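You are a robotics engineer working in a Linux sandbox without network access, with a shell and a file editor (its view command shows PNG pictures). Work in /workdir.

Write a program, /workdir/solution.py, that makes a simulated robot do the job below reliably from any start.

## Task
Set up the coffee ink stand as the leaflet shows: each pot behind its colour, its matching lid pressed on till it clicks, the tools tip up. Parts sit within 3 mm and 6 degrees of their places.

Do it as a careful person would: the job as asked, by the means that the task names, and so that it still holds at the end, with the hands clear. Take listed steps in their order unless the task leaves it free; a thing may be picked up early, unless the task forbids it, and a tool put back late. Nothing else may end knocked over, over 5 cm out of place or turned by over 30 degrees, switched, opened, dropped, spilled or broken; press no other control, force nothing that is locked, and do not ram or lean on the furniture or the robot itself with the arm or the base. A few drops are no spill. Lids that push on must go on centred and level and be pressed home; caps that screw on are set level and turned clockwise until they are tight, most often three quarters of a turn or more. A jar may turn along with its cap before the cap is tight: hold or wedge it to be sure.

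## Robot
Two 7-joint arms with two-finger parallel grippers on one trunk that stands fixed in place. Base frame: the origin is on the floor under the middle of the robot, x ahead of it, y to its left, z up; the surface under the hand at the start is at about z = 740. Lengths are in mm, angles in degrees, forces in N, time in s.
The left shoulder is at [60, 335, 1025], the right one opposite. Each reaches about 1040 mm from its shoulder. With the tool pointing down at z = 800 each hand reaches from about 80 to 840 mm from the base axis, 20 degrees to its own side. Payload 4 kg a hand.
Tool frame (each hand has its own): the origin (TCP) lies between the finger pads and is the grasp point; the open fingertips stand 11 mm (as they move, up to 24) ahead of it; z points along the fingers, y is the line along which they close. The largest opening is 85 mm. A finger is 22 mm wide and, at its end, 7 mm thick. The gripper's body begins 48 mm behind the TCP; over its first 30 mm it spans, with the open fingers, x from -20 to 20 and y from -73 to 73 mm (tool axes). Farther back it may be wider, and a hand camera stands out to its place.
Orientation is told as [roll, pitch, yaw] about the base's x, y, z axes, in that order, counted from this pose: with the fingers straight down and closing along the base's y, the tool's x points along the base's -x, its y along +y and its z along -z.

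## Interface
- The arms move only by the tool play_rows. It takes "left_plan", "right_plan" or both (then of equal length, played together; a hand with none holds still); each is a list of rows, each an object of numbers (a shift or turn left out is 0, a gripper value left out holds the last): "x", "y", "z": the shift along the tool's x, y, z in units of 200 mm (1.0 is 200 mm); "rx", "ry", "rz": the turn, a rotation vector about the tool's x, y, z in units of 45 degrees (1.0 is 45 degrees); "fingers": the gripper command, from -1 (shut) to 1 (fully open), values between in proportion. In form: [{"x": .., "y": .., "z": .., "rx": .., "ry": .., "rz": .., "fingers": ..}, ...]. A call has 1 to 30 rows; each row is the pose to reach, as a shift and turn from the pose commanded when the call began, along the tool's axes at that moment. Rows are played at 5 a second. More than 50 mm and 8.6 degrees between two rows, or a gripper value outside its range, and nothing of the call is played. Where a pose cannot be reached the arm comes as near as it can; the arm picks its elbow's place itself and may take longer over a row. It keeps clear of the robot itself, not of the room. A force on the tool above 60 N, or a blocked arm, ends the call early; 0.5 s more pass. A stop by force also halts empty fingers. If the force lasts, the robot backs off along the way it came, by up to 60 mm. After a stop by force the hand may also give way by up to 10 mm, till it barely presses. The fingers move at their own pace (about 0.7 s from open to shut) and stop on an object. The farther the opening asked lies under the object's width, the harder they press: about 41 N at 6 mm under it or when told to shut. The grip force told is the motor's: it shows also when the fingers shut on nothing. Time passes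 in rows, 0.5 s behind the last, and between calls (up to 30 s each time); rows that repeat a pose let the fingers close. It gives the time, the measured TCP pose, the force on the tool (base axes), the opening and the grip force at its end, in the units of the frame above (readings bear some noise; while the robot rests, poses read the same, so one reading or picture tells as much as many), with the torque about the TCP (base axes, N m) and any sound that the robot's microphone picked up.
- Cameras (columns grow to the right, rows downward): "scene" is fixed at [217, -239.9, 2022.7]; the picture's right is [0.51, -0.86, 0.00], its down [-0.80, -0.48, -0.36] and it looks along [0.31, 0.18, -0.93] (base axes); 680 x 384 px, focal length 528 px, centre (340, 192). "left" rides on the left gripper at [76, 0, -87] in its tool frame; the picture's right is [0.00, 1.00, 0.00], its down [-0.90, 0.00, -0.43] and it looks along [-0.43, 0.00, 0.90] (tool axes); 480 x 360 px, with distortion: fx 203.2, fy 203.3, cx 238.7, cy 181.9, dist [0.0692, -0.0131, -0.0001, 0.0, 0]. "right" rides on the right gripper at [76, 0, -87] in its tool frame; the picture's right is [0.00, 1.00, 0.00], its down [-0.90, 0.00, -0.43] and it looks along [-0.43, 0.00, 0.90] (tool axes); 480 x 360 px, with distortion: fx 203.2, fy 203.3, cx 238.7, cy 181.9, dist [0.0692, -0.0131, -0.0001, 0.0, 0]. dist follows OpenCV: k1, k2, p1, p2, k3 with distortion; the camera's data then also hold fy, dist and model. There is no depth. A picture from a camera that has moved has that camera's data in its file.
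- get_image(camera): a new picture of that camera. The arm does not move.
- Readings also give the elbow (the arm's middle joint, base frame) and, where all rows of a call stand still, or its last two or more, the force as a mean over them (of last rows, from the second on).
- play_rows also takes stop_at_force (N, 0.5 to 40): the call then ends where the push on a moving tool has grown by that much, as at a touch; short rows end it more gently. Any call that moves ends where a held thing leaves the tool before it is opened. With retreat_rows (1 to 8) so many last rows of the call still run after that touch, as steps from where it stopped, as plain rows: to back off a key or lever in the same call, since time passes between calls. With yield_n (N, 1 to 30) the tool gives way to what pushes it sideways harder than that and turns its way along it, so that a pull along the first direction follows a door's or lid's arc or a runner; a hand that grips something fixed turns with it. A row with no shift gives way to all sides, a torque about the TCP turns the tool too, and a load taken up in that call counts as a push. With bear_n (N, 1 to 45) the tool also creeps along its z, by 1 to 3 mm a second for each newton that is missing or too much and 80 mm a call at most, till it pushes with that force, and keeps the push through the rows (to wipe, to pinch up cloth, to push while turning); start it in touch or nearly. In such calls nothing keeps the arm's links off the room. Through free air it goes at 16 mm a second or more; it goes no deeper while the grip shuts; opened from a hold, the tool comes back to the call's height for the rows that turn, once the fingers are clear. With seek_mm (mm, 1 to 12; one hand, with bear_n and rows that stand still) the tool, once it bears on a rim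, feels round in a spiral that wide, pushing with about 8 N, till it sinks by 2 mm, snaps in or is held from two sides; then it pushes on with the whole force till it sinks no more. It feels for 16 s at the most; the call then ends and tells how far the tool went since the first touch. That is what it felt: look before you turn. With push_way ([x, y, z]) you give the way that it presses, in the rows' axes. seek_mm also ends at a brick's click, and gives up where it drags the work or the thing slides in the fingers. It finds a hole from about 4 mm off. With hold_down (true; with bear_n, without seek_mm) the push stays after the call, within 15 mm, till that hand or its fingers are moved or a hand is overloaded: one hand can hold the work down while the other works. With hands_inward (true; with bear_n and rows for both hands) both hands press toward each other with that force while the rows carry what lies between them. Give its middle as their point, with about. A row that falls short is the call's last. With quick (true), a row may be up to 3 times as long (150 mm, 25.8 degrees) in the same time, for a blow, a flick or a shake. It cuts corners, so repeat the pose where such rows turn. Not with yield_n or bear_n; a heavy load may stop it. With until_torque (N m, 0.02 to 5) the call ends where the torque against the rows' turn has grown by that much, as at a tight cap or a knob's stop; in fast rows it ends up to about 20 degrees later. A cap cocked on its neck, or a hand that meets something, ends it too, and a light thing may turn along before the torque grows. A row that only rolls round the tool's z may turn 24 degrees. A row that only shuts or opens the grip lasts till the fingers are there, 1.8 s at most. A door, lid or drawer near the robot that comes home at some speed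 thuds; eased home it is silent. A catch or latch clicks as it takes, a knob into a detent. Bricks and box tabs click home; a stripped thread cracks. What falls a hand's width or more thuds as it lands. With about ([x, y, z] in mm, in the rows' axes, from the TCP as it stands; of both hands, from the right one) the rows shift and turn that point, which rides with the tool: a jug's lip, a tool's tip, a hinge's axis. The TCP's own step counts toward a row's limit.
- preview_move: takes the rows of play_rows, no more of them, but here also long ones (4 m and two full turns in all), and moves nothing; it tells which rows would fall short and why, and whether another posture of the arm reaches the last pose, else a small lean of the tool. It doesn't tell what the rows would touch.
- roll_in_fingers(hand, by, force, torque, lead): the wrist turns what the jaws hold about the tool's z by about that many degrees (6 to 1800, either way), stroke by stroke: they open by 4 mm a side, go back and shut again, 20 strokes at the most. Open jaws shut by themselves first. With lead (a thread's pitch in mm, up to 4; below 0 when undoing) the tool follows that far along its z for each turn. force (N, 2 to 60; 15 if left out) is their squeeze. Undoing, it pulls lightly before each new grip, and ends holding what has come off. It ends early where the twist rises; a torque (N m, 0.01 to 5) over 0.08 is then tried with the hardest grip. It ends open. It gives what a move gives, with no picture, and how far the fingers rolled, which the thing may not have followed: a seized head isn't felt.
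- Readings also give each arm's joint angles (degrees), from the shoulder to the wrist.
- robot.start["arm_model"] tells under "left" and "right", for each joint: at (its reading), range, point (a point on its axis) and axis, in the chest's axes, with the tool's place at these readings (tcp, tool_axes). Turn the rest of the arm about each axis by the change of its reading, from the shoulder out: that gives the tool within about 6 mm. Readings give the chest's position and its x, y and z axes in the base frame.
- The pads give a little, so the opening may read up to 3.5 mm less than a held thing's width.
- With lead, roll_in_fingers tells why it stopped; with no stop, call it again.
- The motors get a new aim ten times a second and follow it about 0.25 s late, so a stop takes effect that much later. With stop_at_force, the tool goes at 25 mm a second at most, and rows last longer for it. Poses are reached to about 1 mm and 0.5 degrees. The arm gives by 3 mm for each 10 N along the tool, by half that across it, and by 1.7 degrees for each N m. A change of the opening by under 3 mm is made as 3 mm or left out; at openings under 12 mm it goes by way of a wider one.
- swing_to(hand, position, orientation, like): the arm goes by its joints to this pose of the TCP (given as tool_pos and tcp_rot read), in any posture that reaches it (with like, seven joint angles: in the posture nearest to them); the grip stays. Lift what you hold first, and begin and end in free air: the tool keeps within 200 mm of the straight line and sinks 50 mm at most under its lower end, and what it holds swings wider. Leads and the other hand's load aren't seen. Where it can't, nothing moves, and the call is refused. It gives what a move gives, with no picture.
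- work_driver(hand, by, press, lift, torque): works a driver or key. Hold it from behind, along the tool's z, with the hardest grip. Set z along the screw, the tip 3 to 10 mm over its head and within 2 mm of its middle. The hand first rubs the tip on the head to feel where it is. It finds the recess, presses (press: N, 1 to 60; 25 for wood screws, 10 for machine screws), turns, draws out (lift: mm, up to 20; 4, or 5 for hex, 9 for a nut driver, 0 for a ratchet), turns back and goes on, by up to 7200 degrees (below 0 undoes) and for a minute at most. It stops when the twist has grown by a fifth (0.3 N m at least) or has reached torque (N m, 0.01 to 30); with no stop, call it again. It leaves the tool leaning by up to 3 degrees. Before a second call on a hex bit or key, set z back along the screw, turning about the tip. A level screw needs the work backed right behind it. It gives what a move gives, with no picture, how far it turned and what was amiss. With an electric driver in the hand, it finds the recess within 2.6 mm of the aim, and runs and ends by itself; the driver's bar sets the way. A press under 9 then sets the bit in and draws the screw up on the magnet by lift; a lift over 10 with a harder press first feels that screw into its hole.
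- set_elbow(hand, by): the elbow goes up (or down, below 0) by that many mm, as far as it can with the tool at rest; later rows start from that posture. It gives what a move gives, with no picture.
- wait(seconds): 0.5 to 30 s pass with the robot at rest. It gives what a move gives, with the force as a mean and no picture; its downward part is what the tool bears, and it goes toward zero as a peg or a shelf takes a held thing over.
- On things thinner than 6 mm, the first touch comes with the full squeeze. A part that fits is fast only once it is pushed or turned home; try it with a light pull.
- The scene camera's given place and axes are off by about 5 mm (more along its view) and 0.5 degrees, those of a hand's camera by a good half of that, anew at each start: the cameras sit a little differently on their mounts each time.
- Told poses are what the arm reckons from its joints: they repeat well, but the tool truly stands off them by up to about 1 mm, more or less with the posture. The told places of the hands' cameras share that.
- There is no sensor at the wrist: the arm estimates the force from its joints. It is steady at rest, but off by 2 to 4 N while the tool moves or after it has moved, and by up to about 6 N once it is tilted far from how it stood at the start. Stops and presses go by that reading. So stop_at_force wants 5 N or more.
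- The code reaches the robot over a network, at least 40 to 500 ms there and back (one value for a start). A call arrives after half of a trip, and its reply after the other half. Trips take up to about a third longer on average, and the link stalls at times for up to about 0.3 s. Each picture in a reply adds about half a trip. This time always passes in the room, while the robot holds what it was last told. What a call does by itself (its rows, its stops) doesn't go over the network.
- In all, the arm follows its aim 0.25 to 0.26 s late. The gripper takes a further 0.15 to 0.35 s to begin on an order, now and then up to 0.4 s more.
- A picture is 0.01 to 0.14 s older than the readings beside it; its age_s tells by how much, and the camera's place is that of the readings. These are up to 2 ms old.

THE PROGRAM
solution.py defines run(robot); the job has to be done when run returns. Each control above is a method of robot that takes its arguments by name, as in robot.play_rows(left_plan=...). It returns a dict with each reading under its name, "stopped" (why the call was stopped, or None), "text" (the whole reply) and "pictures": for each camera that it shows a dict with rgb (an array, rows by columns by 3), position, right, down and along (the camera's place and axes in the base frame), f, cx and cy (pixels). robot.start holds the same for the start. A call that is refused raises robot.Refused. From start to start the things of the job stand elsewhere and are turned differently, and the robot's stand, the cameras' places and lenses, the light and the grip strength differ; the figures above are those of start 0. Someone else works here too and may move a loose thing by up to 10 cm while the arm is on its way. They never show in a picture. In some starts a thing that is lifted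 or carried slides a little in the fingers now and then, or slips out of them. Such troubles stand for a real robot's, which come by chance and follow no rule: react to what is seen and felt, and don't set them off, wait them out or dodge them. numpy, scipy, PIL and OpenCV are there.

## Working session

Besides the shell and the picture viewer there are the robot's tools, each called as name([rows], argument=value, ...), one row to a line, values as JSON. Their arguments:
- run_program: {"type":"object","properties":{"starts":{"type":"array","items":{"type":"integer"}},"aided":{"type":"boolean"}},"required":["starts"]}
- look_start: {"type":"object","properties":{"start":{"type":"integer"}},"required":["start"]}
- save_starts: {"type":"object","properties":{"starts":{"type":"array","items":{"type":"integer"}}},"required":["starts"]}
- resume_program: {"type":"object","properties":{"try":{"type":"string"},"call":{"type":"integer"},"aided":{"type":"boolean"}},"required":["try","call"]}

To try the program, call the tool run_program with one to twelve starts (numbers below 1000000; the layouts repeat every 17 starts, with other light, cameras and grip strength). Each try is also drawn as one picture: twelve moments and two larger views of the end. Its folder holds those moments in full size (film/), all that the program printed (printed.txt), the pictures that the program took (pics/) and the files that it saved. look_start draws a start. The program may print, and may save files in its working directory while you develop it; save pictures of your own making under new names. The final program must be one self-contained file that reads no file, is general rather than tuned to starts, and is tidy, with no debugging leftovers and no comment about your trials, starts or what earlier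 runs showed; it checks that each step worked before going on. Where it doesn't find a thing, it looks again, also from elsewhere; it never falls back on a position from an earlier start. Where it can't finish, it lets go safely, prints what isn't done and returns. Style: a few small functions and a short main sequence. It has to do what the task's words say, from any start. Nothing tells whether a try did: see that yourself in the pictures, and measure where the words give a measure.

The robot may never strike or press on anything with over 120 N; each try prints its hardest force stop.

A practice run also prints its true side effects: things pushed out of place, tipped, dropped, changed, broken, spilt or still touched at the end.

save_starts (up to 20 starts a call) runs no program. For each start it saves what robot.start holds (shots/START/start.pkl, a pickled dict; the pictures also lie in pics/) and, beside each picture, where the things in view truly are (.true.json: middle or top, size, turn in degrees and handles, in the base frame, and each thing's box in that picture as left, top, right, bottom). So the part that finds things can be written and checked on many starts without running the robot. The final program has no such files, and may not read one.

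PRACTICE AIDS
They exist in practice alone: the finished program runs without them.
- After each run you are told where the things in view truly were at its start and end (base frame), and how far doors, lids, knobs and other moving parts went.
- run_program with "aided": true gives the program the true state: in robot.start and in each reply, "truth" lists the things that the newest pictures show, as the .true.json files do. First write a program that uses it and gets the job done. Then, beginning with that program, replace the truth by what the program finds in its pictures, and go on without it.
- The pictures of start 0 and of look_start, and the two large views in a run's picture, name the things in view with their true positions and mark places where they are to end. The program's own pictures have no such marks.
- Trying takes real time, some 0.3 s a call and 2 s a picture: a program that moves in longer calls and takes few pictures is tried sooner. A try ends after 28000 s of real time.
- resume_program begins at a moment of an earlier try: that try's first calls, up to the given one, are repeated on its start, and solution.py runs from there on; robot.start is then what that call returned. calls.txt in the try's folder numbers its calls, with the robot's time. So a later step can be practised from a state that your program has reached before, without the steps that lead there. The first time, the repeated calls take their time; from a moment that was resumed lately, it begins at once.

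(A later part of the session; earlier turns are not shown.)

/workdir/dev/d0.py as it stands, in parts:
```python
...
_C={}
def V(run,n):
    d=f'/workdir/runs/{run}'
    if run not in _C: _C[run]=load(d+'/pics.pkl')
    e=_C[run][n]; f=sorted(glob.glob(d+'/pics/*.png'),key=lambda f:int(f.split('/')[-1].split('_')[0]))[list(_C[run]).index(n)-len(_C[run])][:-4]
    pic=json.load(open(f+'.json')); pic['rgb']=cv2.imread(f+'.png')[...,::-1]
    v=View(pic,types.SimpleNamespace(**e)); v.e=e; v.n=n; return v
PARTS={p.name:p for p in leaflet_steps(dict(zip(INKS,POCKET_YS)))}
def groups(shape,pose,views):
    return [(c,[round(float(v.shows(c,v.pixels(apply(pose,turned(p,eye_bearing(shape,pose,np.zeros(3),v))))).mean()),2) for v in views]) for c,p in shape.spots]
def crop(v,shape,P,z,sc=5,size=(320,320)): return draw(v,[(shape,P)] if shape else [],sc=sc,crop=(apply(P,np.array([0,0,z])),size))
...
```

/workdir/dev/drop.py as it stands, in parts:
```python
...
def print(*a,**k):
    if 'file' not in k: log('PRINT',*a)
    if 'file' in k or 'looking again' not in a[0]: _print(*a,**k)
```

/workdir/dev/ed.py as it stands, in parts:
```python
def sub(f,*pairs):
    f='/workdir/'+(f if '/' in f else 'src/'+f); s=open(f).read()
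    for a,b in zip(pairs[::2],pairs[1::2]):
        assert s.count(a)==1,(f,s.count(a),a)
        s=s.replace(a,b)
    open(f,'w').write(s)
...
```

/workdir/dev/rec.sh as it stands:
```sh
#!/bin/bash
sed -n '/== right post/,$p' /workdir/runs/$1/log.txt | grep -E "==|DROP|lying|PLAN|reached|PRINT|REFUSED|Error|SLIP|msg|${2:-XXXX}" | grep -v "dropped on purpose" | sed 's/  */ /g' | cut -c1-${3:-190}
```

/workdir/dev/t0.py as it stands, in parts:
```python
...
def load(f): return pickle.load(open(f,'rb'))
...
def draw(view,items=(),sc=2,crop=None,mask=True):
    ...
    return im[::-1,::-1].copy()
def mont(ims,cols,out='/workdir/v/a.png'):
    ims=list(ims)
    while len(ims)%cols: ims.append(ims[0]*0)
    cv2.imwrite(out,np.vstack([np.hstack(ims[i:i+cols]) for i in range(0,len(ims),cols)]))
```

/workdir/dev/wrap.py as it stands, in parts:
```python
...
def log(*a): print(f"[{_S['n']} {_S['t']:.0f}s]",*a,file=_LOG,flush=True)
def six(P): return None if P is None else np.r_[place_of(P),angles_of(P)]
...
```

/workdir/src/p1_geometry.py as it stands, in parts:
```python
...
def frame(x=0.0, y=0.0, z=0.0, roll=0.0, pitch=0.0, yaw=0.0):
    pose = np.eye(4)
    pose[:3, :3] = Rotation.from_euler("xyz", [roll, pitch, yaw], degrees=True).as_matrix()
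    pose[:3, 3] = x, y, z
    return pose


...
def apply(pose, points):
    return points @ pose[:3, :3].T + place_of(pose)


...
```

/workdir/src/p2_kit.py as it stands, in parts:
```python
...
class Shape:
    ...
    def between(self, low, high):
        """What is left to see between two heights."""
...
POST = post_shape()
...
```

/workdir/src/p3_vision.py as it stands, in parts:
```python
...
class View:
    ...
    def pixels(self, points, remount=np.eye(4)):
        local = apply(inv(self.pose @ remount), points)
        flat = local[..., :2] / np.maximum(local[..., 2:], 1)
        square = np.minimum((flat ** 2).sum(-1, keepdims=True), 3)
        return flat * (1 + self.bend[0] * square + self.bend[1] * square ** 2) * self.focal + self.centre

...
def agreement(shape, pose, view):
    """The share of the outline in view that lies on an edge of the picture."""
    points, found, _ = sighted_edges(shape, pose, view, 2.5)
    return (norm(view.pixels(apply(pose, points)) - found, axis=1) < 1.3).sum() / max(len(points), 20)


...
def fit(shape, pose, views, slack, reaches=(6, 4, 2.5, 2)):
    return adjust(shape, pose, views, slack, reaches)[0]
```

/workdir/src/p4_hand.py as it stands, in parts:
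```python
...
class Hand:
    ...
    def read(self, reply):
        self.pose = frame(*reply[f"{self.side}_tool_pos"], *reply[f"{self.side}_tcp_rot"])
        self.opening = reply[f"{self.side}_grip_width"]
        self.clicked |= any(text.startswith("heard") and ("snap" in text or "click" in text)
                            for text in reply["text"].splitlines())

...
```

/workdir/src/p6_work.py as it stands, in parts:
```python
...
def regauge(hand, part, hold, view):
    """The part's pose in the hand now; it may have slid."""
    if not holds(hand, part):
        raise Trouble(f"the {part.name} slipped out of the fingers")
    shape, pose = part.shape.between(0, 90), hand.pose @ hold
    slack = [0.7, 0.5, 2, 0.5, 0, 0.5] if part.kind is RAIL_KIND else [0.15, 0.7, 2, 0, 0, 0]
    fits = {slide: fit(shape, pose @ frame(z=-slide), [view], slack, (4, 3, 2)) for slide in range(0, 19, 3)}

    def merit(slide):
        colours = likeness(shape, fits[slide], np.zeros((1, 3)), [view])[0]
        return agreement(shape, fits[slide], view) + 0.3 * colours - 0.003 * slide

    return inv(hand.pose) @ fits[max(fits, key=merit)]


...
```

```bash
cd /workdir; cat dev/wrap.py; cat dev/rec2.sh dev/res.sh dev/ed.py; ls runs/037_start116 runs/037_start123 | head -40
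```

```text
# ======== development wrapper: logging only
import pickle, traceback, functools
np.set_printoptions(suppress=True,precision=1,linewidth=200)
_LOG=open('log.txt','w'); _JT=open('joints.txt','w'); _S=dict(n=0,t=0,truth={},held=None,rel=None,part=None,hands=None,pics={},recs=[])
def log(*a): print(f"[{_S['n']} {_S['t']:.0f}s]",*a,file=_LOG,flush=True)
def six(P): return None if P is None else np.r_[place_of(P),angles_of(P)]
class _Spy:
    def __init__(s,r): s.r=r; s.start=r.start; s.Refused=r.Refused
    def __getattr__(s,name):
        def call(**kw):
            _S['n']+=1
            try: r=getattr(s.r,name)(**kw)
            except s.Refused as e: log('REFUSED',name,str(e)[:200]); raise
            _S['t']=r.get('t',_S['t']); _S['last']=r
            if r.get('truth'): _S['truth']=r['truth']
            if name!='get_image':
                side=kw.get('hand') or ('left' if 'left_plan' in kw else 'right')
                _print(_S['n'],name[:5],side[0],*[np.round(r[side+k]).astype(int).tolist() for k in ('_tool_pos','_tcp_rot','_joint angles')],file=_JT,flush=True)
                ex=[l[:150] for l in r['text'].split('\n') if l and not l.startswith(('t:','left_','right_','chest','left joints','right joints')) and 'as was asked' not in l]
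                if ex: log('  msg',side,r.get(side+'_tool_pos'),ex)
                if _S['held'] and r.get('truth') and side+'_tool_pos' in r:
                    H=frame(*r[side+'_tool_pos'],*r[side+'_tcp_rot']); c=[t for t in r['truth'] if _S['held'] in t['name'].split()[-1]]
                    if c:
                        t=min(c,key=lambda t:norm(t['centre']-place_of(H)))
                        Y=frame(*place_of(H),yaw=angles_of(H)[2])
                        rel=np.r_[apply(inv(Y),np.array(t['centre'])),t['tilt'],r[side+'_grip_width']]
                        if _S['rel'] is None: _S['rel']=rel; _S['t0']=r['t']
                        if abs(rel-_S['rel']).max()>2.2: log('  SLIP',_S['held'],f"{r['t']-_S['t0']:.1f}s after grip, at",place_of(H),'change',rel-_S['rel'],'now',t['centre'],t['tilt'],t['yaw'],'touch' if 'stop_at_force' in kw else ''); _S['rel']=rel
            return r
        return call
def _after(name,fn,owner=None):
    old=getattr(owner,name) if owner else globals()[name]
    @functools.wraps(old)
    def new(*a,**k):
        r=old(*a,**k); fn(r,*a,**k); return r
    setattr(owner,name,new) if owner else globals().__setitem__(name,new)
def _before(name,fn,owner=None):
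    old=getattr(owner,name) if owner else globals()[name]
    def new(*a,**k):
        fn(*a,**k); return old(*a,**k)
    setattr(owner,name,new) if owner else globals().__setitem__(name,new)
def _tr(part,P):
    c=[t for t in _S['truth'] if part.name.split()[-1]==t['name'].split()[-1]]
    if not c: return ''
    t=min(c,key=lambda t:norm(t['centre']-place_of(P))); return f"true-this {np.r_[t['centre'][:2],t['foot_top_z'][0]]-place_of(P)} tilt {t['tilt']}"
def _look(v,h):
    v.n=_S['n']; _S['pics'][v.n]=dict(side=h.side,mount=h.mount,balance=h.balance,pose=h.pose,opening=h.opening,base=h.base,truth=_S['truth'],part=_S['part'])
_after('look',_look,Hand)
def _bm(r,shape,poses,shifts,views): _S['bm']=r; len(views)==1 and len(shifts)>5000 and log('  match',six(r[0])[[0,1,2,5]],round(r[1],2))
_after('best_match',_bm)
_after('measure_seat',lambda r,h,part,v:log('  sight',v.n,six(inv(h.base@part.seat)@r),round(agreement(part.onto.shape,r@inv(part.seat)@part.onto.seat,v),2)))
_before('still_right',lambda h,p,d:p.name=='black lid' and log('== final'))
def _me(r,shape,pose,views):
    log('  confirm',r,[v.n for v in views],'score',round(likeness(shape,pose,np.zeros((1,3)),views)[0],2),place_of(pose),[round(float(agreement(shape,pose,v)),2) for v in views])
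_after('confirmed',_me)
_after('calibrate',lambda r,h:log('calib',h.side,six(h.base),six(h.mount),h.balance*100))
_after('read_labels',lambda r,h:log('labels',r))
def _in(hands,part,done,s=None): _S['part']=part.name; _S['hands']=hands; log('==',part.name)
_before('install',_in)
def _pk(r,h,part,*a): log('  picked',h.side,six(h.pose@r),'w',h.opening,'f',_S['last'].get(h.side+'_finger_force'),_tr(part,h.pose@r)); _S['held']=part.name.split()[-1]; _S['rel']=None; _S['hold0']=r
_after('pick',_pk)
def _fi(h,opening,**k):
    if opening>0: _S['held']=None
_before('fingers',_fi,Hand)
_after('regauge',lambda r,h,part,hold,v:log('  hold',six(inv(_S['hold0'])@r),round(agreement(part.shape.between(0,90),h.pose@r,v),2)))
def _ins(h,part,hold,seat): _S['pics'][max(_S['pics'])].update(seat=seat,hold=hold); _S['seat']=seat; _S['hold']=hold
_before('insert',_ins)
def _ri(r,h,height,**k):
    if k.get('touch') and height<0: log('  down',k['touch'],r,place_of(inv(_S['seat'])@h.pose@_S['hold']) if _S['held'] else place_of(h.pose),'F',_S['last'][h.side+'_force'])
_after('rise',_ri,Hand)
_after('sits_right',lambda r,part,o:_S.__setitem__('off',o))
_after('inspect',lambda r,h,part:log('  SEAT',part.name,six(_S['off']) if r[1] else None,r[0],_tr(part,h.base@part.seat)))
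def _dl(h,part,hold): _S['held']=part.name.split()[-1]; _S['rel']=None; _S['hold0']=hold; log('  deliver',h.side,six(hold),'w',h.opening)
_before('deliver',_dl)
def _tl(part,P,h):
    c=[t for t in _S['truth'] if part.name.split()[-1]==t['name'].split()[-1] and (t['tilt']>5 or part.name=='rail')]
    if not c: return 'no truth'
    t=c[0]; m=apply(inv(h.base),np.array(t['centre']))
    return f"true {m} tilt {t['tilt']} yaw {t['yaw']}"+('' if P is None else f" err {place_of(P@frame(z=part.kind.height/2))-t['centre']} lean {lean_of(P):.1f} head {np.degrees(np.arctan2(*(P@spine_of(h,part)[0])[1::-1,2])):.0f}")
def _ml(r,h,part,place,views): log('  lying',h.side,[v.n for v in views][0],_tl(part,r,h)); _S['pics'][views[0].n].update(lying=r,place=place,group=[v.n for v in views])
_after('match_lying',_ml)
_after('plan_approach',lambda r,hs,part,pose,ob:log('  PLAN',r[0].side,r[1],six(inv(r[0].base)@r[2]@r[3])))
_after('reach_down',lambda r,h,goal:log('  reached',place_of(h.pose)-place_of(goal),'F',_S['last'][h.side+'_force']))
import sys as _sys
_MV=open('moves.txt','w')
def _mv(r,h,goal,*a,**k):
    f=_sys._getframe(2); names=[]
    while f and len(names)<3:
        if f.f_code.co_name!='new': names.append(f.f_code.co_name)
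        f=f.f_back
    print(_S['n'],h.side[0],'<'.join(names),k.get('touch') or '','STOP' if r else '',np.r_[place_of(h.pose)-place_of(h.aim)],angles_of(h.pose@inv(h.aim)).round(2).tolist(),file=_MV,flush=True)
_after('move',_mv,Hand)
_run=run
_print=print
def print(*a,**k):
    if 'file' not in k: log('PRINT',*a)
    _print(*a,**k)
def run(robot):
    try: _run(_Spy(robot))
    except Exception: log(traceback.format_exc()); _print(traceback.format_exc()[-100:])
    log('end'); pickle.dump(_S['pics'],open('pics.pkl','wb'))
#!/bin/bash
for d in /workdir/runs/$1*; do echo "--- ${d##*/}"; /workdir/dev/rec.sh ${d##*/} "down" 250 | grep -v "no truth\|thud'\]$" | sed -E 's/ F \[.*//; s/^\[([0-9]+) [0-9]+s\]/\1/; s/; looking again//; s/the commanded pose.*//; s/approached as far as the arm can//' | awk '{k=$2$5$6$7$8$NF; if($2=="lying" && $(NF-1)=="yaw"){m++; if(m>1) next} else m=0; print}' | cut -c1-150 | head -${2:-60}; done
#!/bin/bash
# res.sh run experiment.py : builds solution.py for resume_program; experiment defines exp(robot,hands,parts)
cd /workdir
python3 - "$1" > dev/_state.py <<'P'
import sys,pickle
d=pickle.load(open(f'/workdir/runs/{sys.argv[1]}/pics.pkl','rb')); st={}
for n,e in d.items():
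    if e['part']: st.setdefault(e['side'],{k:e[k].tolist() for k in ('mount','balance','base')})
print('_ST=',st)
print('''
def _run(robot):
    robot.start=dict(robot.wait(seconds=0.5)); robot.start['pictures']={s:robot.r.get_image(camera=s)['pictures'][s] for s in ('left','right')}
    hands=[Hand(robot,s) for s in ('left','right')]
    for h in hands:
        for k,v in _ST[h.side].items(): setattr(h,k,np.array(v))
    exp(robot,hands,{p.name:p for p in leaflet_steps(dict(zip(INKS,POCKET_YS)))})
''')
P
cat $2 >> dev/_state.py; dev/build.sh dev/_state.py
def sub(f,*pairs):
    f='/workdir/'+(f if '/' in f else 'src/'+f); s=open(f).read()
    for a,b in zip(pairs[::2],pairs[1::2]):
        assert s.count(a)==1,(f,s.count(a),a)
        s=s.replace(a,b)
    open(f,'w').write(s)
def cut(f,start,end,new):
    f='/workdir/'+(f if '/' in f else 'src/'+f); s=open(f).read()
    i=s.index(start); j=s.index(end,i+1) if end else len(s)
    open(f,'w').write(s[:i]+new+s[j:])
runs/037_start116:
calls.txt
film
film.png
joints.txt
log.txt
moves.txt
pics
pics.pkl
printed.txt
solution.py

runs/037_start123:
calls.txt
film
film.png
joints.txt
log.txt
moves.txt
pics
pics.pkl
printed.txt
solution.py
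```

```bash
cd /workdir; cat runs/037_start116/printed.txt | head -30; dev/rec2.sh 037_start116 70
```

```text
black lid: the right arm fell short (stopped in row 6 (right hand): the held thing left the tool); looking again
right post: the left arm fell short (stopped in row 4 (left hand): the held thing left the tool); looking again
right post: the right post does not go into its place; looking again
right post: the left arm fell short (stopped in row 9 (left hand): the held thing left the tool); looking again
rail: the left arm fell short (out of reach); looking again
rail: the left arm fell short (out of reach); looking again
rail: the fingers did not get the rail; looking again
rail: the left arm fell short (out of reach); looking again
rail: the left arm fell short (out of reach); looking again
rail: the fingers did not get the rail; looking again
rail: the left arm fell short (out of reach); looking again
Stopped: the rail could not be put in its place.
Not in place: rail, pen, brush, fork.
--- 037_start116
410 == right post
442 msg left [632.9, 137.2, 847.1] ['stopped in row 4 (left hand): the held thing left the tool; 
444 PRINT right post: the left arm fell short (stopped in row 4 (left hand): the held thing left the tool)
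494 down 7 True [ 0.6 -0.3 25.5]
498 down 7 True [ 1.1 -0.3 25.4]
505 down 7 True [-0.1 -0.3 37.1]
512 down 7 True [ 0.5 0.6 36.6]
517 down 7 True [ 1.4 -2. 36.5]
524 down 7 True [ 3. -0.8 35.9]
531 down 7 True [-0.8 -0. 35.4]
538 down 7 True [ 2.4 1.5 34.9]
543 down 7 True [-0.5 -1.9 33.8]
549 down 7 True [ 2.9 -2. 32.5]
556 down 7 True [-0.5 1.1 31.3]
570 down 7 True [ 1.5 -1.4 20.2]
572 PRINT right post: the right post does not go into its place
610 PLAN left shift [ 98.7 119.1 37.3 -0.8 11.4 0.7]
615 reached [ 0.7 -0.2 0.7]
618 msg left [633.8, 176.4, 1010.4] ['heard: thud', 'stopped in row 9 (left hand): the held thing left the tool; 
620 PRINT right post: the left arm fell short (stopped in row 9 (left hand): the held thing left the tool)
726 PLAN left shift [ 68.9 141.6 27.1 0. 20. 90.3]
735 reached [-0.1 0.5 5.3]
742 reached [-0.2 1. 4.5]
756 PLAN left take [ 1.2 255.3 25.4 0. 45. 119.3]
764 reached [-0.4 -0.4 5.4]
770 REFUSED swing_to it found no way there; nothing moved
785 down 7 True [-0.6 -0.3 1.4]
792 == left post
896 PLAN left shift [237.7 124.2 27.1 -0. -20. 9.7]
904 reached [ 0.2 -0.3 5.2]
911 reached [-0.8 0.2 4.9]
925 PLAN left take [ 0.4 256.5 25.4 0. 45. 120.1]
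932 reached [0.1 0.1 5.4]
950 down 7 True [ 1.5 -0.5 12.5]
957 down 7 True [ 1.8 -1. 12.5]
964 down 7 True [-0.8 -0.5 0.6]
971 == rail
979 msg left [772.6, 212.0, 900.7] ['left hand out of reach, : row 3 (row 3: joint 4 at its end (1 is at the shoulder); short by 34.0 mm and 0.0 degre
979 PRINT rail: the left arm fell short (out of reach)
1001 msg left [776.2, 213.2, 893.2] ['left hand out of reach, : row 3 (row 3: joint 4 at its end (1 is at the shoulder); short by 26.0 mm and 0.0 degr
1001 PRINT rail: the left arm fell short (out of reach)
1039 PLAN left shift [247.8 165.5 13.7 -7.9 19.9 87.4]
1048 reached [-0.5 0.3 28.9]
1051 PRINT rail: the fingers did not get the rail
1073 msg left [773.7, 211.8, 899.1] ['left hand out of reach, : row 3 (row 3: joint 4 at its end (1 is at the shoulder); short by 33.0 mm and 0.0 degr
1073 PRINT rail: the left arm fell short (out of reach)
1101 msg left [776.0, 214.0, 893.4] ['left hand out of reach, : row 3 (row 3: joint 4 at its end (1 is at the shoulder); short by 26.0 mm and 0.0 degr
1101 PRINT rail: the left arm fell short (out of reach)
1139 PLAN left shift [247.6 149.4 13.9 -8.4 19.8 87.3]
1148 reached [-0.1 0.1 25.3]
1151 PRINT rail: the fingers did not get the rail
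1173 msg left [773.6, 211.1, 898.7] ['left hand out of reach, : row 3 (row 3: joint 4 at its end (1 is at the shoulder); short by 33.0 mm and 0.0 degr
1173 PRINT rail: the left arm fell short (out of reach)
1187 PRINT Stopped: the rail could not be put in its place.
1188 PRINT Not in place: rail, pen, brush, fork.
```

View /workdir/runs/037_start116/film.png

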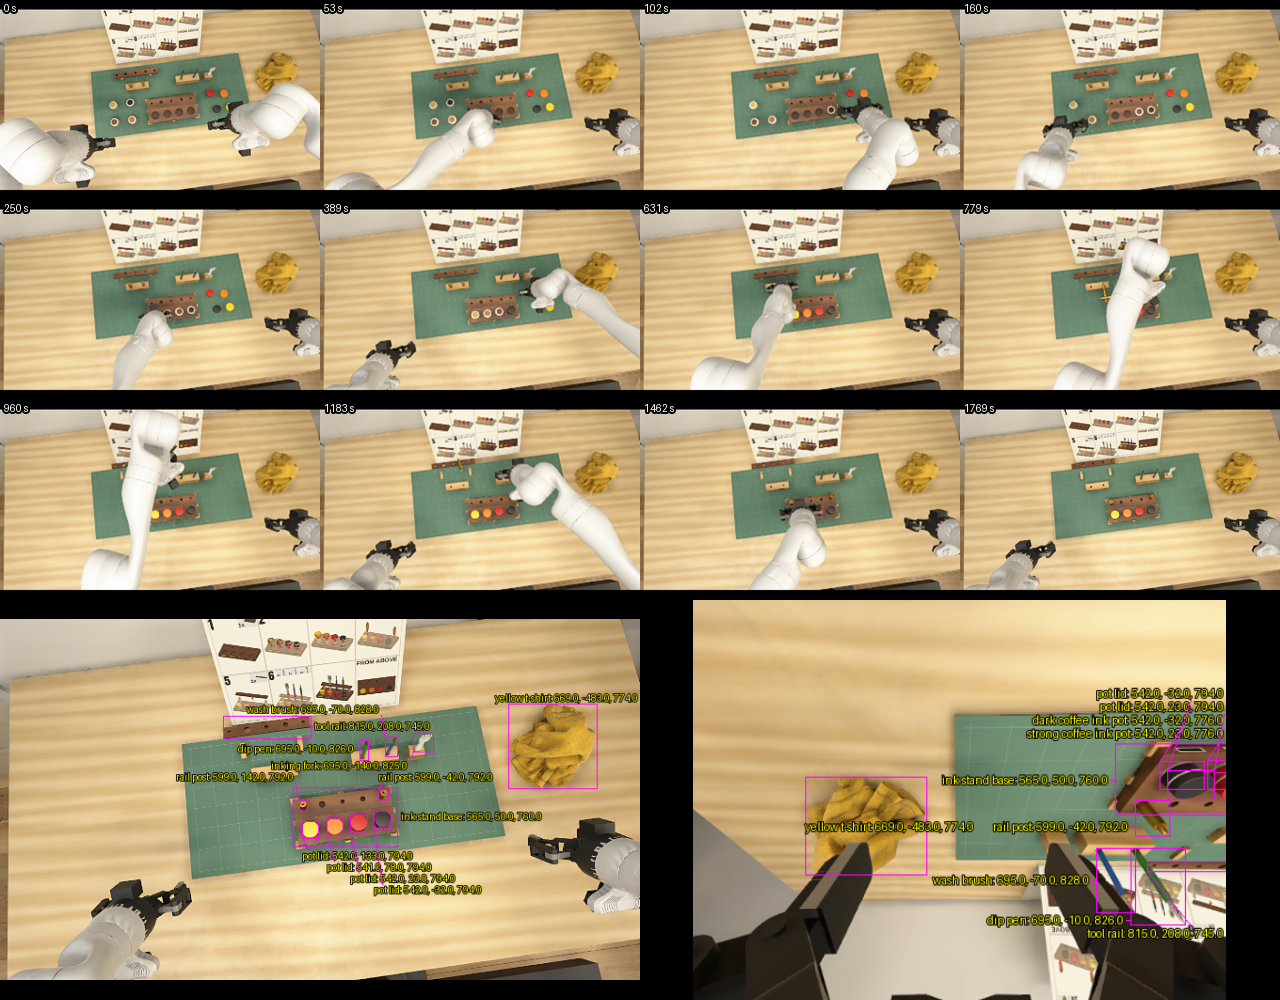

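```bash
cd /workdir; awk -F'[][ ]' '$2>=425 && $2<=500' runs/037_start116/log.txt | cut -c1-170 | head -50; ls runs/037_start116/pics | awk -F_ '$1>=430 && $1<=600' | tr '\n' ' ' | sed 's/[0-9]*_[a-z]*.json//g'; cat dev/d0.py
```

```text
[437 582s]   picked left [694.8 230.7 752.5   0.1  -0.2   0.1] w 16.1 f 34.0 
[437 582s]   deliver left [-19.5   0.2 -43.7   0.1  30.3  -0.2] w 16.1
[439 584s]   hold [ 0.1 -0.1 -0.3  0.   0.   0. ] 0.97
[441 586s]   hold [ 0.2 -0.  -0.3  0.   0.  -0. ] 0.97
[442 588s]   msg left [632.9, 137.2, 847.1] ['stopped in row 4 (left hand): the held thing left the tool; the commanded pose is now the measured one']
[444 592s] PRINT right post: the left arm fell short (stopped in row 4 (left hand): the held thing left the tool); looking again
[454 606s]   confirm False [452, 454] score 0.0 [601.9 -42.6 762. ] [0.32, 0.23]
[458 611s]   confirm False [456, 458] score 0.0 [600.8 -41.7 764.5] [0.32, 0.19]
[458 611s]   SEAT right post None False 
[460 614s]   match [705.3 167.9 752.4   0.1] 0.93
[464 619s]   confirm True [462, 464] score 1.0 [695.1 170.5 752.4] [0.9, 0.95]
[480 641s]   picked left [694.8 170.6 752.4   0.1  -0.2   0.1] w 16.1 f 33.4 
[480 641s]   deliver left [-19.2  -0.5 -44.5  -0.3  29.9  -0.1] w 16.1
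[482 643s]   hold [ -0.    0.3 -19.3   0.    0.    0. ] 0.56
[484 645s]   hold [ -0.    0.3 -19.3  -0.    0.    0. ] 0.6
[486 649s]   hold [ -0.    0.3 -19.5  -0.    0.    0. ] 0.53
[486 649s]   sight 486 [ 0.   0.2 -0.4  0.   0.   0.1] 1.0
[487 649s]   hold [ -0.    0.3 -19.4   0.    0.    0. ] 0.56
[489 651s]   hold [ -0.    0.3 -19.7   0.    0.    0. ] 0.57
[494 658s]   down 7 True [ 0.6 -0.3 25.5] F [-1.6, -1.2, -1.2]
[496 660s]   hold [ -0.    0.5 -19.7  -0.    0.    0. ] 0.49
[498 663s]   down 7 True [ 1.1 -0.3 25.4] F [-0.1, -1.8, -0.4]
[500 665s]   hold [ -0.    0.5 -19.6  -0.    0.    0. ] 0.51
 431_right.png  433_right.png  434_right.png  436_right.png  454_right.png  456_right.png  458_right.png  460_right.png  463_left.png  465_left.png  467_left.png  474_left.png  479_left.png  486_left.png  488_left.png  496_left.png  498_left.png  500_left.png  502_left.png  504_left.png  506_left.png  508_left.png  510_left.png  512_left.png  518_left.png  524_left.png  531_left.png  533_left.png  535_left.png  536_left.png  538_left.png  545_left.png  550_left.png  557_left.png  564_left.png  569_left.png  576_left.png  584_left.png  591_left.png  596_left.png exec(open('/workdir/dev/t0.py').read())
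import json,types
for f in sorted(glob.glob('/workdir/src/p[4-9]_*.py')): exec(compile(open(f).read(),f,'exec'))
_C={}
def V(run,n):
    d=f'/workdir/runs/{run}'
    if run not in _C: _C[run]=load(d+'/pics.pkl')
    e=_C[run][n]; f=sorted(glob.glob(d+'/pics/*.png'),key=lambda f:int(f.split('/')[-1].split('_')[0]))[list(_C[run]).index(n)-len(_C[run])][:-4]
    pic=json.load(open(f+'.json')); pic['rgb']=cv2.imread(f+'.png')[...,::-1]
    v=View(pic,types.SimpleNamespace(**e)); v.e=e; v.n=n; return v
PARTS={p.name:p for p in leaflet_steps(dict(zip(INKS,POCKET_YS)))}
def groups(shape,pose,views):
    return [(c,[round(float(v.shows(c,v.pixels(apply(pose,turned(p,eye_bearing(shape,pose,np.zeros(3),v))))).mean()),2) for v in views]) for c,p in shape.spots]
def crop(v,shape,P,z,sc=5,size=(320,320)): return draw(v,[(shape,P)] if shape else [],sc=sc,crop=(apply(P,np.array([0,0,z])),size))
def H(e):
    h=Hand.__new__(Hand); h.__dict__.update(e); h.sign=1 if h.side=='left' else -1; h.shoulder=np.array([60,335*h.sign,1025.]); return h
def G(run,n):
    v=V(run,n); vs=[V(run,k) for k in v.e['group']]; return H(v.e),vs,v.e['place'],v.e['lying']
def DONE(name): L=list(PARTS.values()); return L[:L.index(PARTS[name])]
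def hmap(ob,c):
    im=np.zeros((90,90))
    for x,y,z in ob:
        i,j=int(45-(x-c[0])/4+.5),int(45-(y-c[1])/4+.5); im[i,j]=max(im[i,j],z)
    return cv2.resize(cv2.applyColorMap((im*1.5).astype(np.uint8),cv2.COLORMAP_JET),(480,360),interpolation=0)
```

```bash
cd /workdir/dev; cat t0.py; cat > q1.py <<'E'
exec(open('d0.py').read())
R='037_start116'
V(R,439); ks=list(_C[R]); print([k for k in ks if 436<k<900])
ims=[]
for n in (439,441,479,482,486,500,507,558):
    n=min(ks,key=lambda k:abs(k-n)); v=V(R,n); im=v.rgb.astype(np.uint8)[...,::-1].copy(); cv2.putText(im,str(n),(5,20),0,.7,(255,255,255),2); ims.append(im)
cv2.imwrite('/workdir/v/a.png',np.vstack([np.hstack(ims[:4]),np.hstack(ims[4:])]))
E
python3 q1.py
```

```text
import pickle,glob,time,sys
for f in ('p1_geometry','p2_kit','p3_vision'): exec(compile(open(f'/workdir/src/{f}.py').read(),f,'exec'))
np.set_printoptions(precision=2,suppress=True,linewidth=180)
def load(f): return pickle.load(open(f,'rb'))
def mk(d,mount=np.eye(4)):
    H=np.eye(4); H[:3,:3]=d['R']@np.diag([-1,1,-1.]); H[:3,3]=d['p']
    v=View(d['pic'],mount,H,d['w']); v.truth=d['truth']; v.H=H; return v
def six(P): return np.r_[place_of(P),angles_of(P)]
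def draw(view,items=(),sc=2,crop=None,mask=True):
    im=view.rgb.astype(np.uint8)[...,::-1].copy()
    im=cv2.resize(im,None,fx=sc,fy=sc,interpolation=cv2.INTER_CUBIC)
    if mask:
        c,_=cv2.findContours(cv2.resize(view.clear.astype(np.uint8),None,fx=sc,fy=sc),cv2.RETR_LIST,cv2.CHAIN_APPROX_NONE); cv2.drawContours(im,c,-1,(255,255,0))
    for sh,P in items:
        pts,found,_=sighted_edges(sh,P,view,2.5); px=view.pixels(apply(P,pts))
        for a,b in zip(px,found):
            cv2.circle(im,tuple(((a+.5)*sc).astype(int).tolist()),1,(255,0,255) if norm(a-b)<1.3 else (255,128,0),-1)
    if crop is not None:
        c=(view.pixels(np.array(crop[0],float))+.5)*sc; im=cv2.getRectSubPix(im,crop[1],tuple(map(float,c.round())))
    return im[::-1,::-1].copy()
def mont(ims,cols,out='/workdir/v/a.png'):
    ims=list(ims)
    while len(ims)%cols: ims.append(ims[0]*0)
    cv2.imwrite(out,np.vstack([np.hstack(ims[i:i+cols]) for i in range(0,len(ims),cols)]))
[439, 441, 448, 450, 452, 454, 456, 458, 460, 462, 464, 470, 475, 482, 484, 486, 487, 489, 496, 500, 507, 514, 519, 526, 533, 540, 545, 551, 559, 561, 563, 565, 576, 578, 580, 582, 584, 586, 590, 592, 594, 596, 598, 602, 604, 606, 608, 610, 624, 626, 628, 630, 632, 634, 636, 638, 640, 642, 644, 646, 649, 651, 654, 656, 658, 660, 662, 664, 666, 668, 670, 672, 674, 676, 679, 681, 683, 685, 687, 689, 693, 695, 697, 699, 701, 706, 708, 710, 712, 714, 718, 720, 722, 724, 726, 730, 748, 750, 752, 754, 756, 760, 774, 776, 778, 779, 781, 790, 792, 794, 796, 798, 800, 802, 804, 807, 809, 811, 813, 816, 818, 820, 822, 824, 826, 828, 830, 832, 834, 837, 839, 841, 843, 845, 847, 849, 851, 853, 855, 857, 859, 863, 865, 867, 869, 871, 876, 878, 880, 882, 884, 888, 890, 892, 894, 896]
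```

View /workdir/v/a.png

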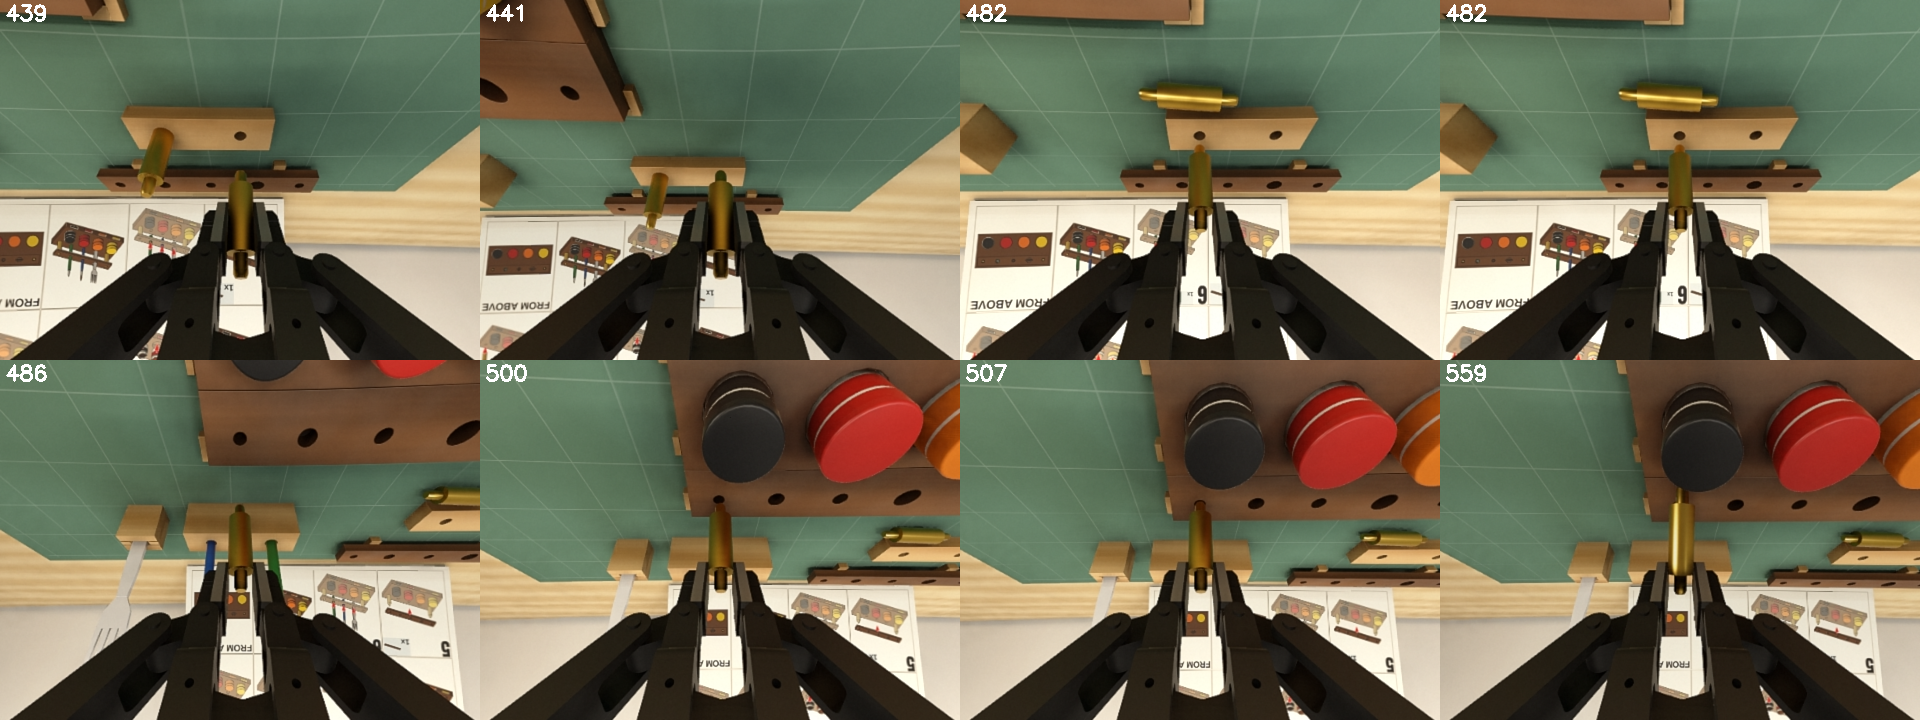

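```bash
cd /workdir/dev; cat > q2.py <<'E'
exec(open('d0.py').read())
R='037_start116'
hold=frame(-19.2,-.5,-44.5,-.3,29.9,-.1)
ims=[]
sh=POST.between(0,90)
for n in (439,482,484,486,489,496,500):
    v=V(R,n); P=v.e['pose']@hold
    best=[]
    for s in range(0,31,3):
      for pit in (-10,0,10):
        for x in (-6,0,6):
          Q=fit(sh,P@frame(x,0,-s)@frame(z=50,pitch=pit)@frame(z=-50),[v],[4,.7,4,0,5,0],(4,3,2,2))
          best.append((agreement(sh,Q,v),Q))
    best.sort(key=lambda t:-t[0])
    print(n,[(round(a,2),six(inv(P)@Q)[[0,2,4]].round(1).tolist()) for a,Q in best[:4]])
    Q0=fit(sh,P@frame(z=-18 if n>440 else 0),[v],[.15,.7,2,0,0,0],(4,3,2))
    if n in (439,482,489,496): ims+= [crop(v,sh,best[0][1],35,4,(240,480)),crop(v,sh,Q0,35,4,(240,480))]
mont(ims,8)
E
python3 q2.py; cd ..; grep -h "SLIP" runs/0{0,1,2}*/log.txt | cut -c1-170 | head -30; echo; for f in runs/0{27,32,37}*/log.txt; do awk -v f=$f '/== /{p=$4" "$5} /  hold /{s=$0; gsub(/[][]/," ",s); n=split(s,a," "); if(a[6]<-2.5 && !(p in seen)){seen[p]=1; print f,p,a[1],a[4],a[5],a[6],a[10]}}' $f; done | head -40
```

```text
439 [(np.float64(0.98), [0.2, -0.5, 1.4]), (np.float64(0.98), [0.1, -0.4, 1.4]), (np.float64(0.98), [0.1, -0.4, 1.4]), (np.float64(0.97), [0.2, -0.4, 1.1])]
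482 [(np.float64(0.97), [-0.3, -23.6, -1.0]), (np.float64(0.97), [-0.3, -23.8, -0.6]), (np.float64(0.97), [-0.4, -23.5, -1.1]), (np.float64(0.97), [-0.3, -23.6, -1.0])]
484 [(np.float64(0.94), [1.3, -27.3, 3.7]), (np.float64(0.94), [-1.2, -22.1, -2.5]), (np.float64(0.93), [0.3, -24.4, -0.2]), (np.float64(0.93), [2.5, -27.6, 3.3])]
486 [(np.float64(0.97), [-0.1, -23.8, -0.9]), (np.float64(0.97), [-0.4, -23.7, -0.7]), (np.float64(0.97), [0.9, -23.8, -1.5]), (np.float64(0.96), [-0.2, -23.8, -0.7])]
489 [(np.float64(0.97), [0.2, -24.4, -0.1]), (np.float64(0.97), [0.3, -24.5, -0.0]), (np.float64(0.97), [0.3, -24.5, -0.0]), (np.float64(0.97), [0.3, -24.5, 0.0])]
496 [(np.float64(0.93), [-0.6, -24.2, 0.6]), (np.float64(0.93), [-0.5, -24.3, 0.7]), (np.float64(0.93), [-0.7, -24.2, 0.9]), (np.float64(0.93), [-0.6, -24.2, 0.7])]
500 [(np.float64(0.94), [-1.6, -24.3, 2.1]), (np.float64(0.94), [-1.7, -24.3, 2.3]), (np.float64(0.94), [-1.2, -24.6, 2.2]), (np.float64(0.93), [-0.8, -25.5, 3.2])]
   SLIP pale 1.3s after grip, at [610.9 220.6 841.1] change [-0.1  0.6 -9.3  0.   0. ] now [615.0, 221.0, 809.0] 0
   SLIP pot lid 8.2s after grip, at [ 542.1 -133.3  816.7] change [-0.4 -0.2 -0.2  8.   0. ] now [542.0, -133.0, 797.0] 8
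   SLIP pot lid 7.9s after grip, at [542.  -77.2 818.7] change [-0.1 -0.6 -0.3  4.   0. ] now [542.0, -77.0, 800.0] 4
   SLIP fork 4.6s after grip, at [639.9  -1.4 959.1] change [-0.6  0.3  3.3  0.   0. ] now [642.0, -1.0, 916.0] 0
[450 505s]   SLIP lid 1.4s after grip, at [ 586.9 -318.9  834.5] change [-14.4  -1.5 -61.    0.  -36.5] now [574.0, -320.0, 755.0] 0 -80.0 
[569 642s]   SLIP post 7.5s after grip, at [ 600.2 -142.5  830.8] change [1.1 0.  0.6 3.  0. ] now [606.0, -142.0, 816.0] 3 -90.0 
[570 643s]   SLIP post 8.5s after grip, at [ 595.6 -141.2  824.8] change [-0.4 -0.3  0.  17.   0. ] now [601.0, -141.0, 810.0] 20 -89.0 
[489 530s]   SLIP rail 11.8s after grip, at [597.9   5.7 842. ] change [-0.7 -0.3  0.4  3.   0. ] now [598.0, 0.0, 825.0] 3 -90.0 touch
[470 544s]   SLIP rail 12.1s after grip, at [599.   53.7 842.3] change [-0.2 -0.  -0.5  3.   0. ] now [599.0, 50.0, 824.0] 3 -91.0 touch
[477 551s]   SLIP rail 19.3s after grip, at [600.8  53.6 836. ] change [ 0.1 -0.2  0.3 -3.   0. ] now [601.0, 50.0, 818.0] 0 -90.0 touch
[608 809s]   SLIP pen 13.5s after grip, at [ 600.1 -199.3  935.3] change [ 1.4 -0.4  0.3  5.   0. ] now [603.0, -198.0, 899.0] 6 -93.0 touch
[614 816s]   SLIP pen 20.6s after grip, at [ 600.4 -199.5  935.2] change [0.7 0.2 1.1 4.  0. ] now [604.0, -198.0, 900.0] 10 -94.0 touch
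[621 824s]   SLIP pen 29.0s after grip, at [ 598.3 -198.7  932.7] change [ 1.1 -0.8  0.5  4.   0. ] now [603.0, -198.0, 898.0] 14 -94.0 touch
[627 834s]   SLIP pen 38.6s after grip, at [ 601.8 -198.1  865.7] change [0.5 0.4 0.  5.  0. ] now [607.0, -197.0, 831.0] 19 -94.0 touch
[598 668s]   SLIP fork 4.7s after grip, at [637.6  46.9 960.8] change [-0.7 -0.5  2.7 -1.   0. ] now [641.0, 47.0, 918.0] 0 -90.0 
[852 1025s]   SLIP fork 1.7s after grip, at [636.3  47.7 959.8] change [-2.6  0.5  0.  -4.   0. ] now [641.0, 48.0, 914.0] 0 -94.0 
[523 613s]   SLIP rail 8.4s after grip, at [598.8   7.1 856.5] change [ 0.4 -0.3 -2.4  1.   0. ] now [599.0, 1.0, 835.0] 1 -90.0 
[527 618s]   SLIP rail 13.4s after grip, at [599.5   6.9 844.8] change [-0.8  0.7  0.7  3.   0. ] now [599.0, 0.0, 824.0] 4 -90.0 touch
[530 620s]   SLIP rail 16.1s after grip, at [600.3   8.4 856.5] change [-0.5 -0.3  0.3 -3.   0. ] now [600.0, 1.0, 836.0] 1 -90.0 
[936 1172s]   SLIP fork 1.9s after grip, at [636.7  48.7 961.7] change [-6.5 -0.7 -1.  -8.   0. ] now [639.0, 48.0, 915.0] 0 -88.0 
[1211 1559s]   SLIP fork 1.6s after grip, at [635.2  48.4 961.5] change [ 4.4 -0.4  0.1 -6.   0. ] now [640.0, 48.0, 915.0] 1 -91.0 
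[1449 1895s]   SLIP fork 1.6s after grip, at [639.2  47.9 963.9] change [-1.7  0.6 -0.1  3.   0. ] now [642.0, 48.0, 917.0] 3 -94.0 
[1769 2339s]   SLIP fork 1.7s after grip, at [633.4  48.1 963.1] change [ 5.3  0.5  0.5 -5.   0. ] now [639.0, 48.0, 916.0] 0 -91.0 
[2056 2747s]   SLIP fork 1.6s after grip, at [638.9  48.1 963.5] change [-1.6  0.2 -0.3  3.   0. ] now [642.0, 48.0, 917.0] 3 -94.0 
[634 725s]   SLIP fork 6.9s after grip, at [595.4 -52.7 960.4] change [-0.9  0.8  2.2 -1.   0. ] now [599.0, -52.0, 916.0] 0 -90.0 
[280 358s]   SLIP lid 4.7s after grip, at [579.1 -77.4 835.8] change [-0.3  0.6 -0.1  4.   0. ] now [581.0, -77.0, 816.0] 4 -78.0 
[545 702s]   SLIP rail 2.6s after grip, at [638.2 105.4 861.7] change [-0.2 -0.7 -2.3  1.   0. ] now [639.0, 98.0, 842.0] 1 -90.0 
[803 1067s]   SLIP fork 1.9s after grip, at [639.1  -2.4 961.3] change [-2.5 -0.5  0.   2.   0. ] now [643.0, -2.0, 915.0] 3 -94.0 
[468 528s]   SLIP rail 4.9s after grip, at [638.1 -41.3 862.4] change [ 0.1 -0.3 -3.2  1.   0. ] now [638.0, -50.0, 840.0] 1 -90.0 
[627 712s]   SLIP fork 1.5s after grip, at [639.6  -3.7 961.2] change [-2.6 -0.8 -0.5  1.   0. ] now [641.0, -4.0, 915.0] 2 -89.0 

runs/032_start104/log.txt pen  528 -0. 0.2 -22.6 0.96
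runs/032_start106/log.txt left post 431 -0. -0.2 -19.3 0.95
runs/032_start106/log.txt fork  591 -0. -0.2 -2.8 0.92
runs/037_start116/log.txt right post 482 -0. 0.3 -19.3 0.56
runs/037_start118/log.txt fork  595 -0. 0.1 -3.3 0.88
runs/037_start122/log.txt fork  619 -0.1 -0.1 -3.8 0.95
runs/037_start125/log.txt fork  611 -0.1 0.6 -3.9 0.94awk: fatal: cannot open file `runs/027*/log.txt' for reading: No such file or directory
```

View /workdir/v/a.png

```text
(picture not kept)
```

```bash
cd /workdir; python3 - <<'E'
exec(open('dev/ed.py').read())
s=open('src/p6_work.py').read()
if 'range(0, 19, 3)' in s: sub('p6_work.py','range(0, 19, 3)','range(0, 34, 3)')
E
grep -n "for slide in" src/p6_work.py; awk '/== final/{f=1} f' runs/037_start118/log.txt | cut -c1-150 | head -14; echo; cut -c1-190 runs/037_start123/log.txt | head -24; cat runs/037_start123/printed.txt | sort | uniq -c | head
```

```text
60:    fits = {slide: fit(shape, pose @ frame(z=-slide), [view], slack, (4, 3, 2)) for slide in range(0, 34, 3)}
[614 781s] == final
[618 785s]   confirm True [616, 618] score 0.88 [ 541.2 -133.1  786.1] [1.0, 1.0]
[618 785s]   SEAT black lid [ 0.7 -0.4 -0.5  0.1 -0.4 -0. ] True 
[622 789s]   confirm True [620, 622] score 1.0 [541.1 -78.6 787. ] [0.96, 0.94]
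[622 789s]   SEAT red lid [ 0.5 -0.8  0.9  0.1  0.   0. ] True 
[626 792s]   confirm False [624, 626] score 0.73 [541.1 -23.3 787.8] [0.71, 0.84]
[630 796s]   confirm False [628, 630] score 0.48 [541.3 -23.6 787.4] [0.73, 0.9]
[630 796s]   SEAT orange lid None False 
[634 800s]   confirm True [632, 634] score 1.0 [540.6  32.  787.3] [0.73, 0.94]
[634 800s]   SEAT yellow lid [-0.1 -0.4  1.   0.1  0.2 -0. ] True 
[638 805s]   confirm True [636, 638] score 0.84 [599.2 -49.8 811.5] [0.94, 0.96]
[638 805s]   SEAT rail [ 0.2  0.2  0.2 -0.1  0.1  0. ] True 
[642 809s]   confirm True [640, 642] score 0.97 [597.2 -99.  755.7] [0.91, 0.96]
[642 809s]   SEAT pen [-1.6 -0.8 -0.  -0.4  0.9  0. ] True 

[3 4s]   match [567.5  -7.5 749.    0. ] 1.0
[4 4s]   match [557.5  -5.  749.    0. ] 1.0
[17 23s] calib right [565.8  -0.5 748.6   0.   -0.2  -0. ] [-1.5  3.  -0.6 -0.5  0.1  0.1] [104.8  98.8  96.4]
[31 42s] calib left [565.5  -0.9 749.2   0.   -0.3   0.1] [ 3.9 -0.9 -0.1  0.1  0.1  0.2] [102.9  98.8  98.3]
[33 44s] labels {'black': -82.5, 'red': -27.5, 'orange': 27.5, 'yellow': 82.5}
[33 44s] == black pot
[36 48s]   match [615.8 189.2 749.5   0.1] 1.0
[40 51s]   confirm True [38, 40] score 1.0 [615.5 189.1 749.5] [0.95, 0.99]
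[56 70s]   picked left [615.6 189.1 749.5   0.   -0.3   0.1] w 36.0 f 32.3 
[56 70s]   deliver left [ -6.9   0.6 -42.8   0.2  15.1   0. ] w 36.0
[57 71s]   msg left [610.9, 188.8, 846.6] ['stopped in row 5 (left hand): the held thing left the tool; the commanded pose is now the measured one']
[59 74s] PRINT black pot: the left arm fell short (stopped in row 5 (left hand): the held thing left the tool); looking again
[69 87s]   confirm False [67, 69] score 0.0 [540.4 -83.4 754.2] [0.34, 0.32]
[73 91s]   confirm False [71, 73] score 0.0 [540.4 -83.4 755.2] [0.39, 0.47]
[73 91s]   SEAT black pot None False 
[75 94s]   match [611.  230.2 749.5   0.1] 0.64
[77 96s]   match [611.7 251.2 749.5   0.1] 0.35
[80 101s]   match [ 340.9 -445.   747.3   -0. ] 0.0
[82 102s]   match [ 340.9 -445.   747.3   -0. ] 0.0
[85 106s]   match [602.7 230.2 749.4   0.1] 0.72
[89 110s]   confirm False [87, 89] score 0.62 [613.6 233.5 749.5] [0.46, 0.48]
[91 112s]   match [620.7 233.2 749.5   0.1] 0.69
[93 114s]   match [735.1 155.4 750.    0.1] 0.68
[95 116s]   match [617.7 263.2 749.5   0.1] 0.62
      1 Not in place: black pot, red pot, orange pot, yellow pot, black lid, red lid, orange lid, yellow lid, right post, left post, rail, pen, brush, fork.
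      1 Stopped: the black pot could not be put in its place.
      6 black pot: the black pot was not found; looking again
      1 black pot: the left arm fell short (stopped in row 5 (left hand): the held thing left the tool); looking again
```

```bash
cd /workdir/dev; cat > q3.py <<'E'
exec(open('d0.py').read())
import re
ims=[]
R='037_start118'
L=open(f'/workdir/runs/{R}/log.txt').read().split('== final')[1]
ns=[int(x) for m in re.findall(r'confirm False \[(\d+), (\d+)\]',L) for x in m][:4]
p=PARTS['orange lid']
for n in ns:
    v=V(R,n); P=v.e['base']@p.seat; ims.append(crop(v,p.shape,P,6,4,(480,360)))
    print(n,groups(p.shape,P,[v]), v.rgb[tuple(v.pixels(apply(P,np.array([0,0,12.]))).astype(int)[::-1])],v.e['balance'])
R='037_start123'; _C[R]=load(f'/workdir/runs/{R}/pics.pkl'); ks=list(_C[R]); print(ks[:45])
for n in ks[17:20]+ks[24:29]:
    v=V(R,n); im=draw(v,sc=1,mask=False); cv2.putText(im,str(n),(5,20),0,.7,(255,255,255),2); ims.append(im)
mont(ims,4)
E
python3 q3.py
```

```text
624 [('orange', [0.91]), ('not orange', [0.27])] [254. 173.  74.] [0.97 1.01 1.02]
626 [('orange', [1.0]), ('not orange', [0.33])] [246. 146.  46.] [0.97 1.01 1.02]
628 [('orange', [0.87]), ('not orange', [0.13])] [255. 176.  79.] [0.97 1.01 1.02]
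630 [('orange', [0.96]), ('not orange', [0.07])] [232. 143.  51.] [0.97 1.01 1.02]
[3, 4, 7, 9, 11, 13, 15, 17, 21, 23, 25, 27, 29, 31, 33, 36, 38, 40, 46, 51, 63, 65, 67, 69, 71, 73, 75, 77, 80, 82, 85, 87, 89, 91, 93, 95, 98, 100, 102, 104, 108, 110, 112, 114, 116]
```

View /workdir/v/a.png

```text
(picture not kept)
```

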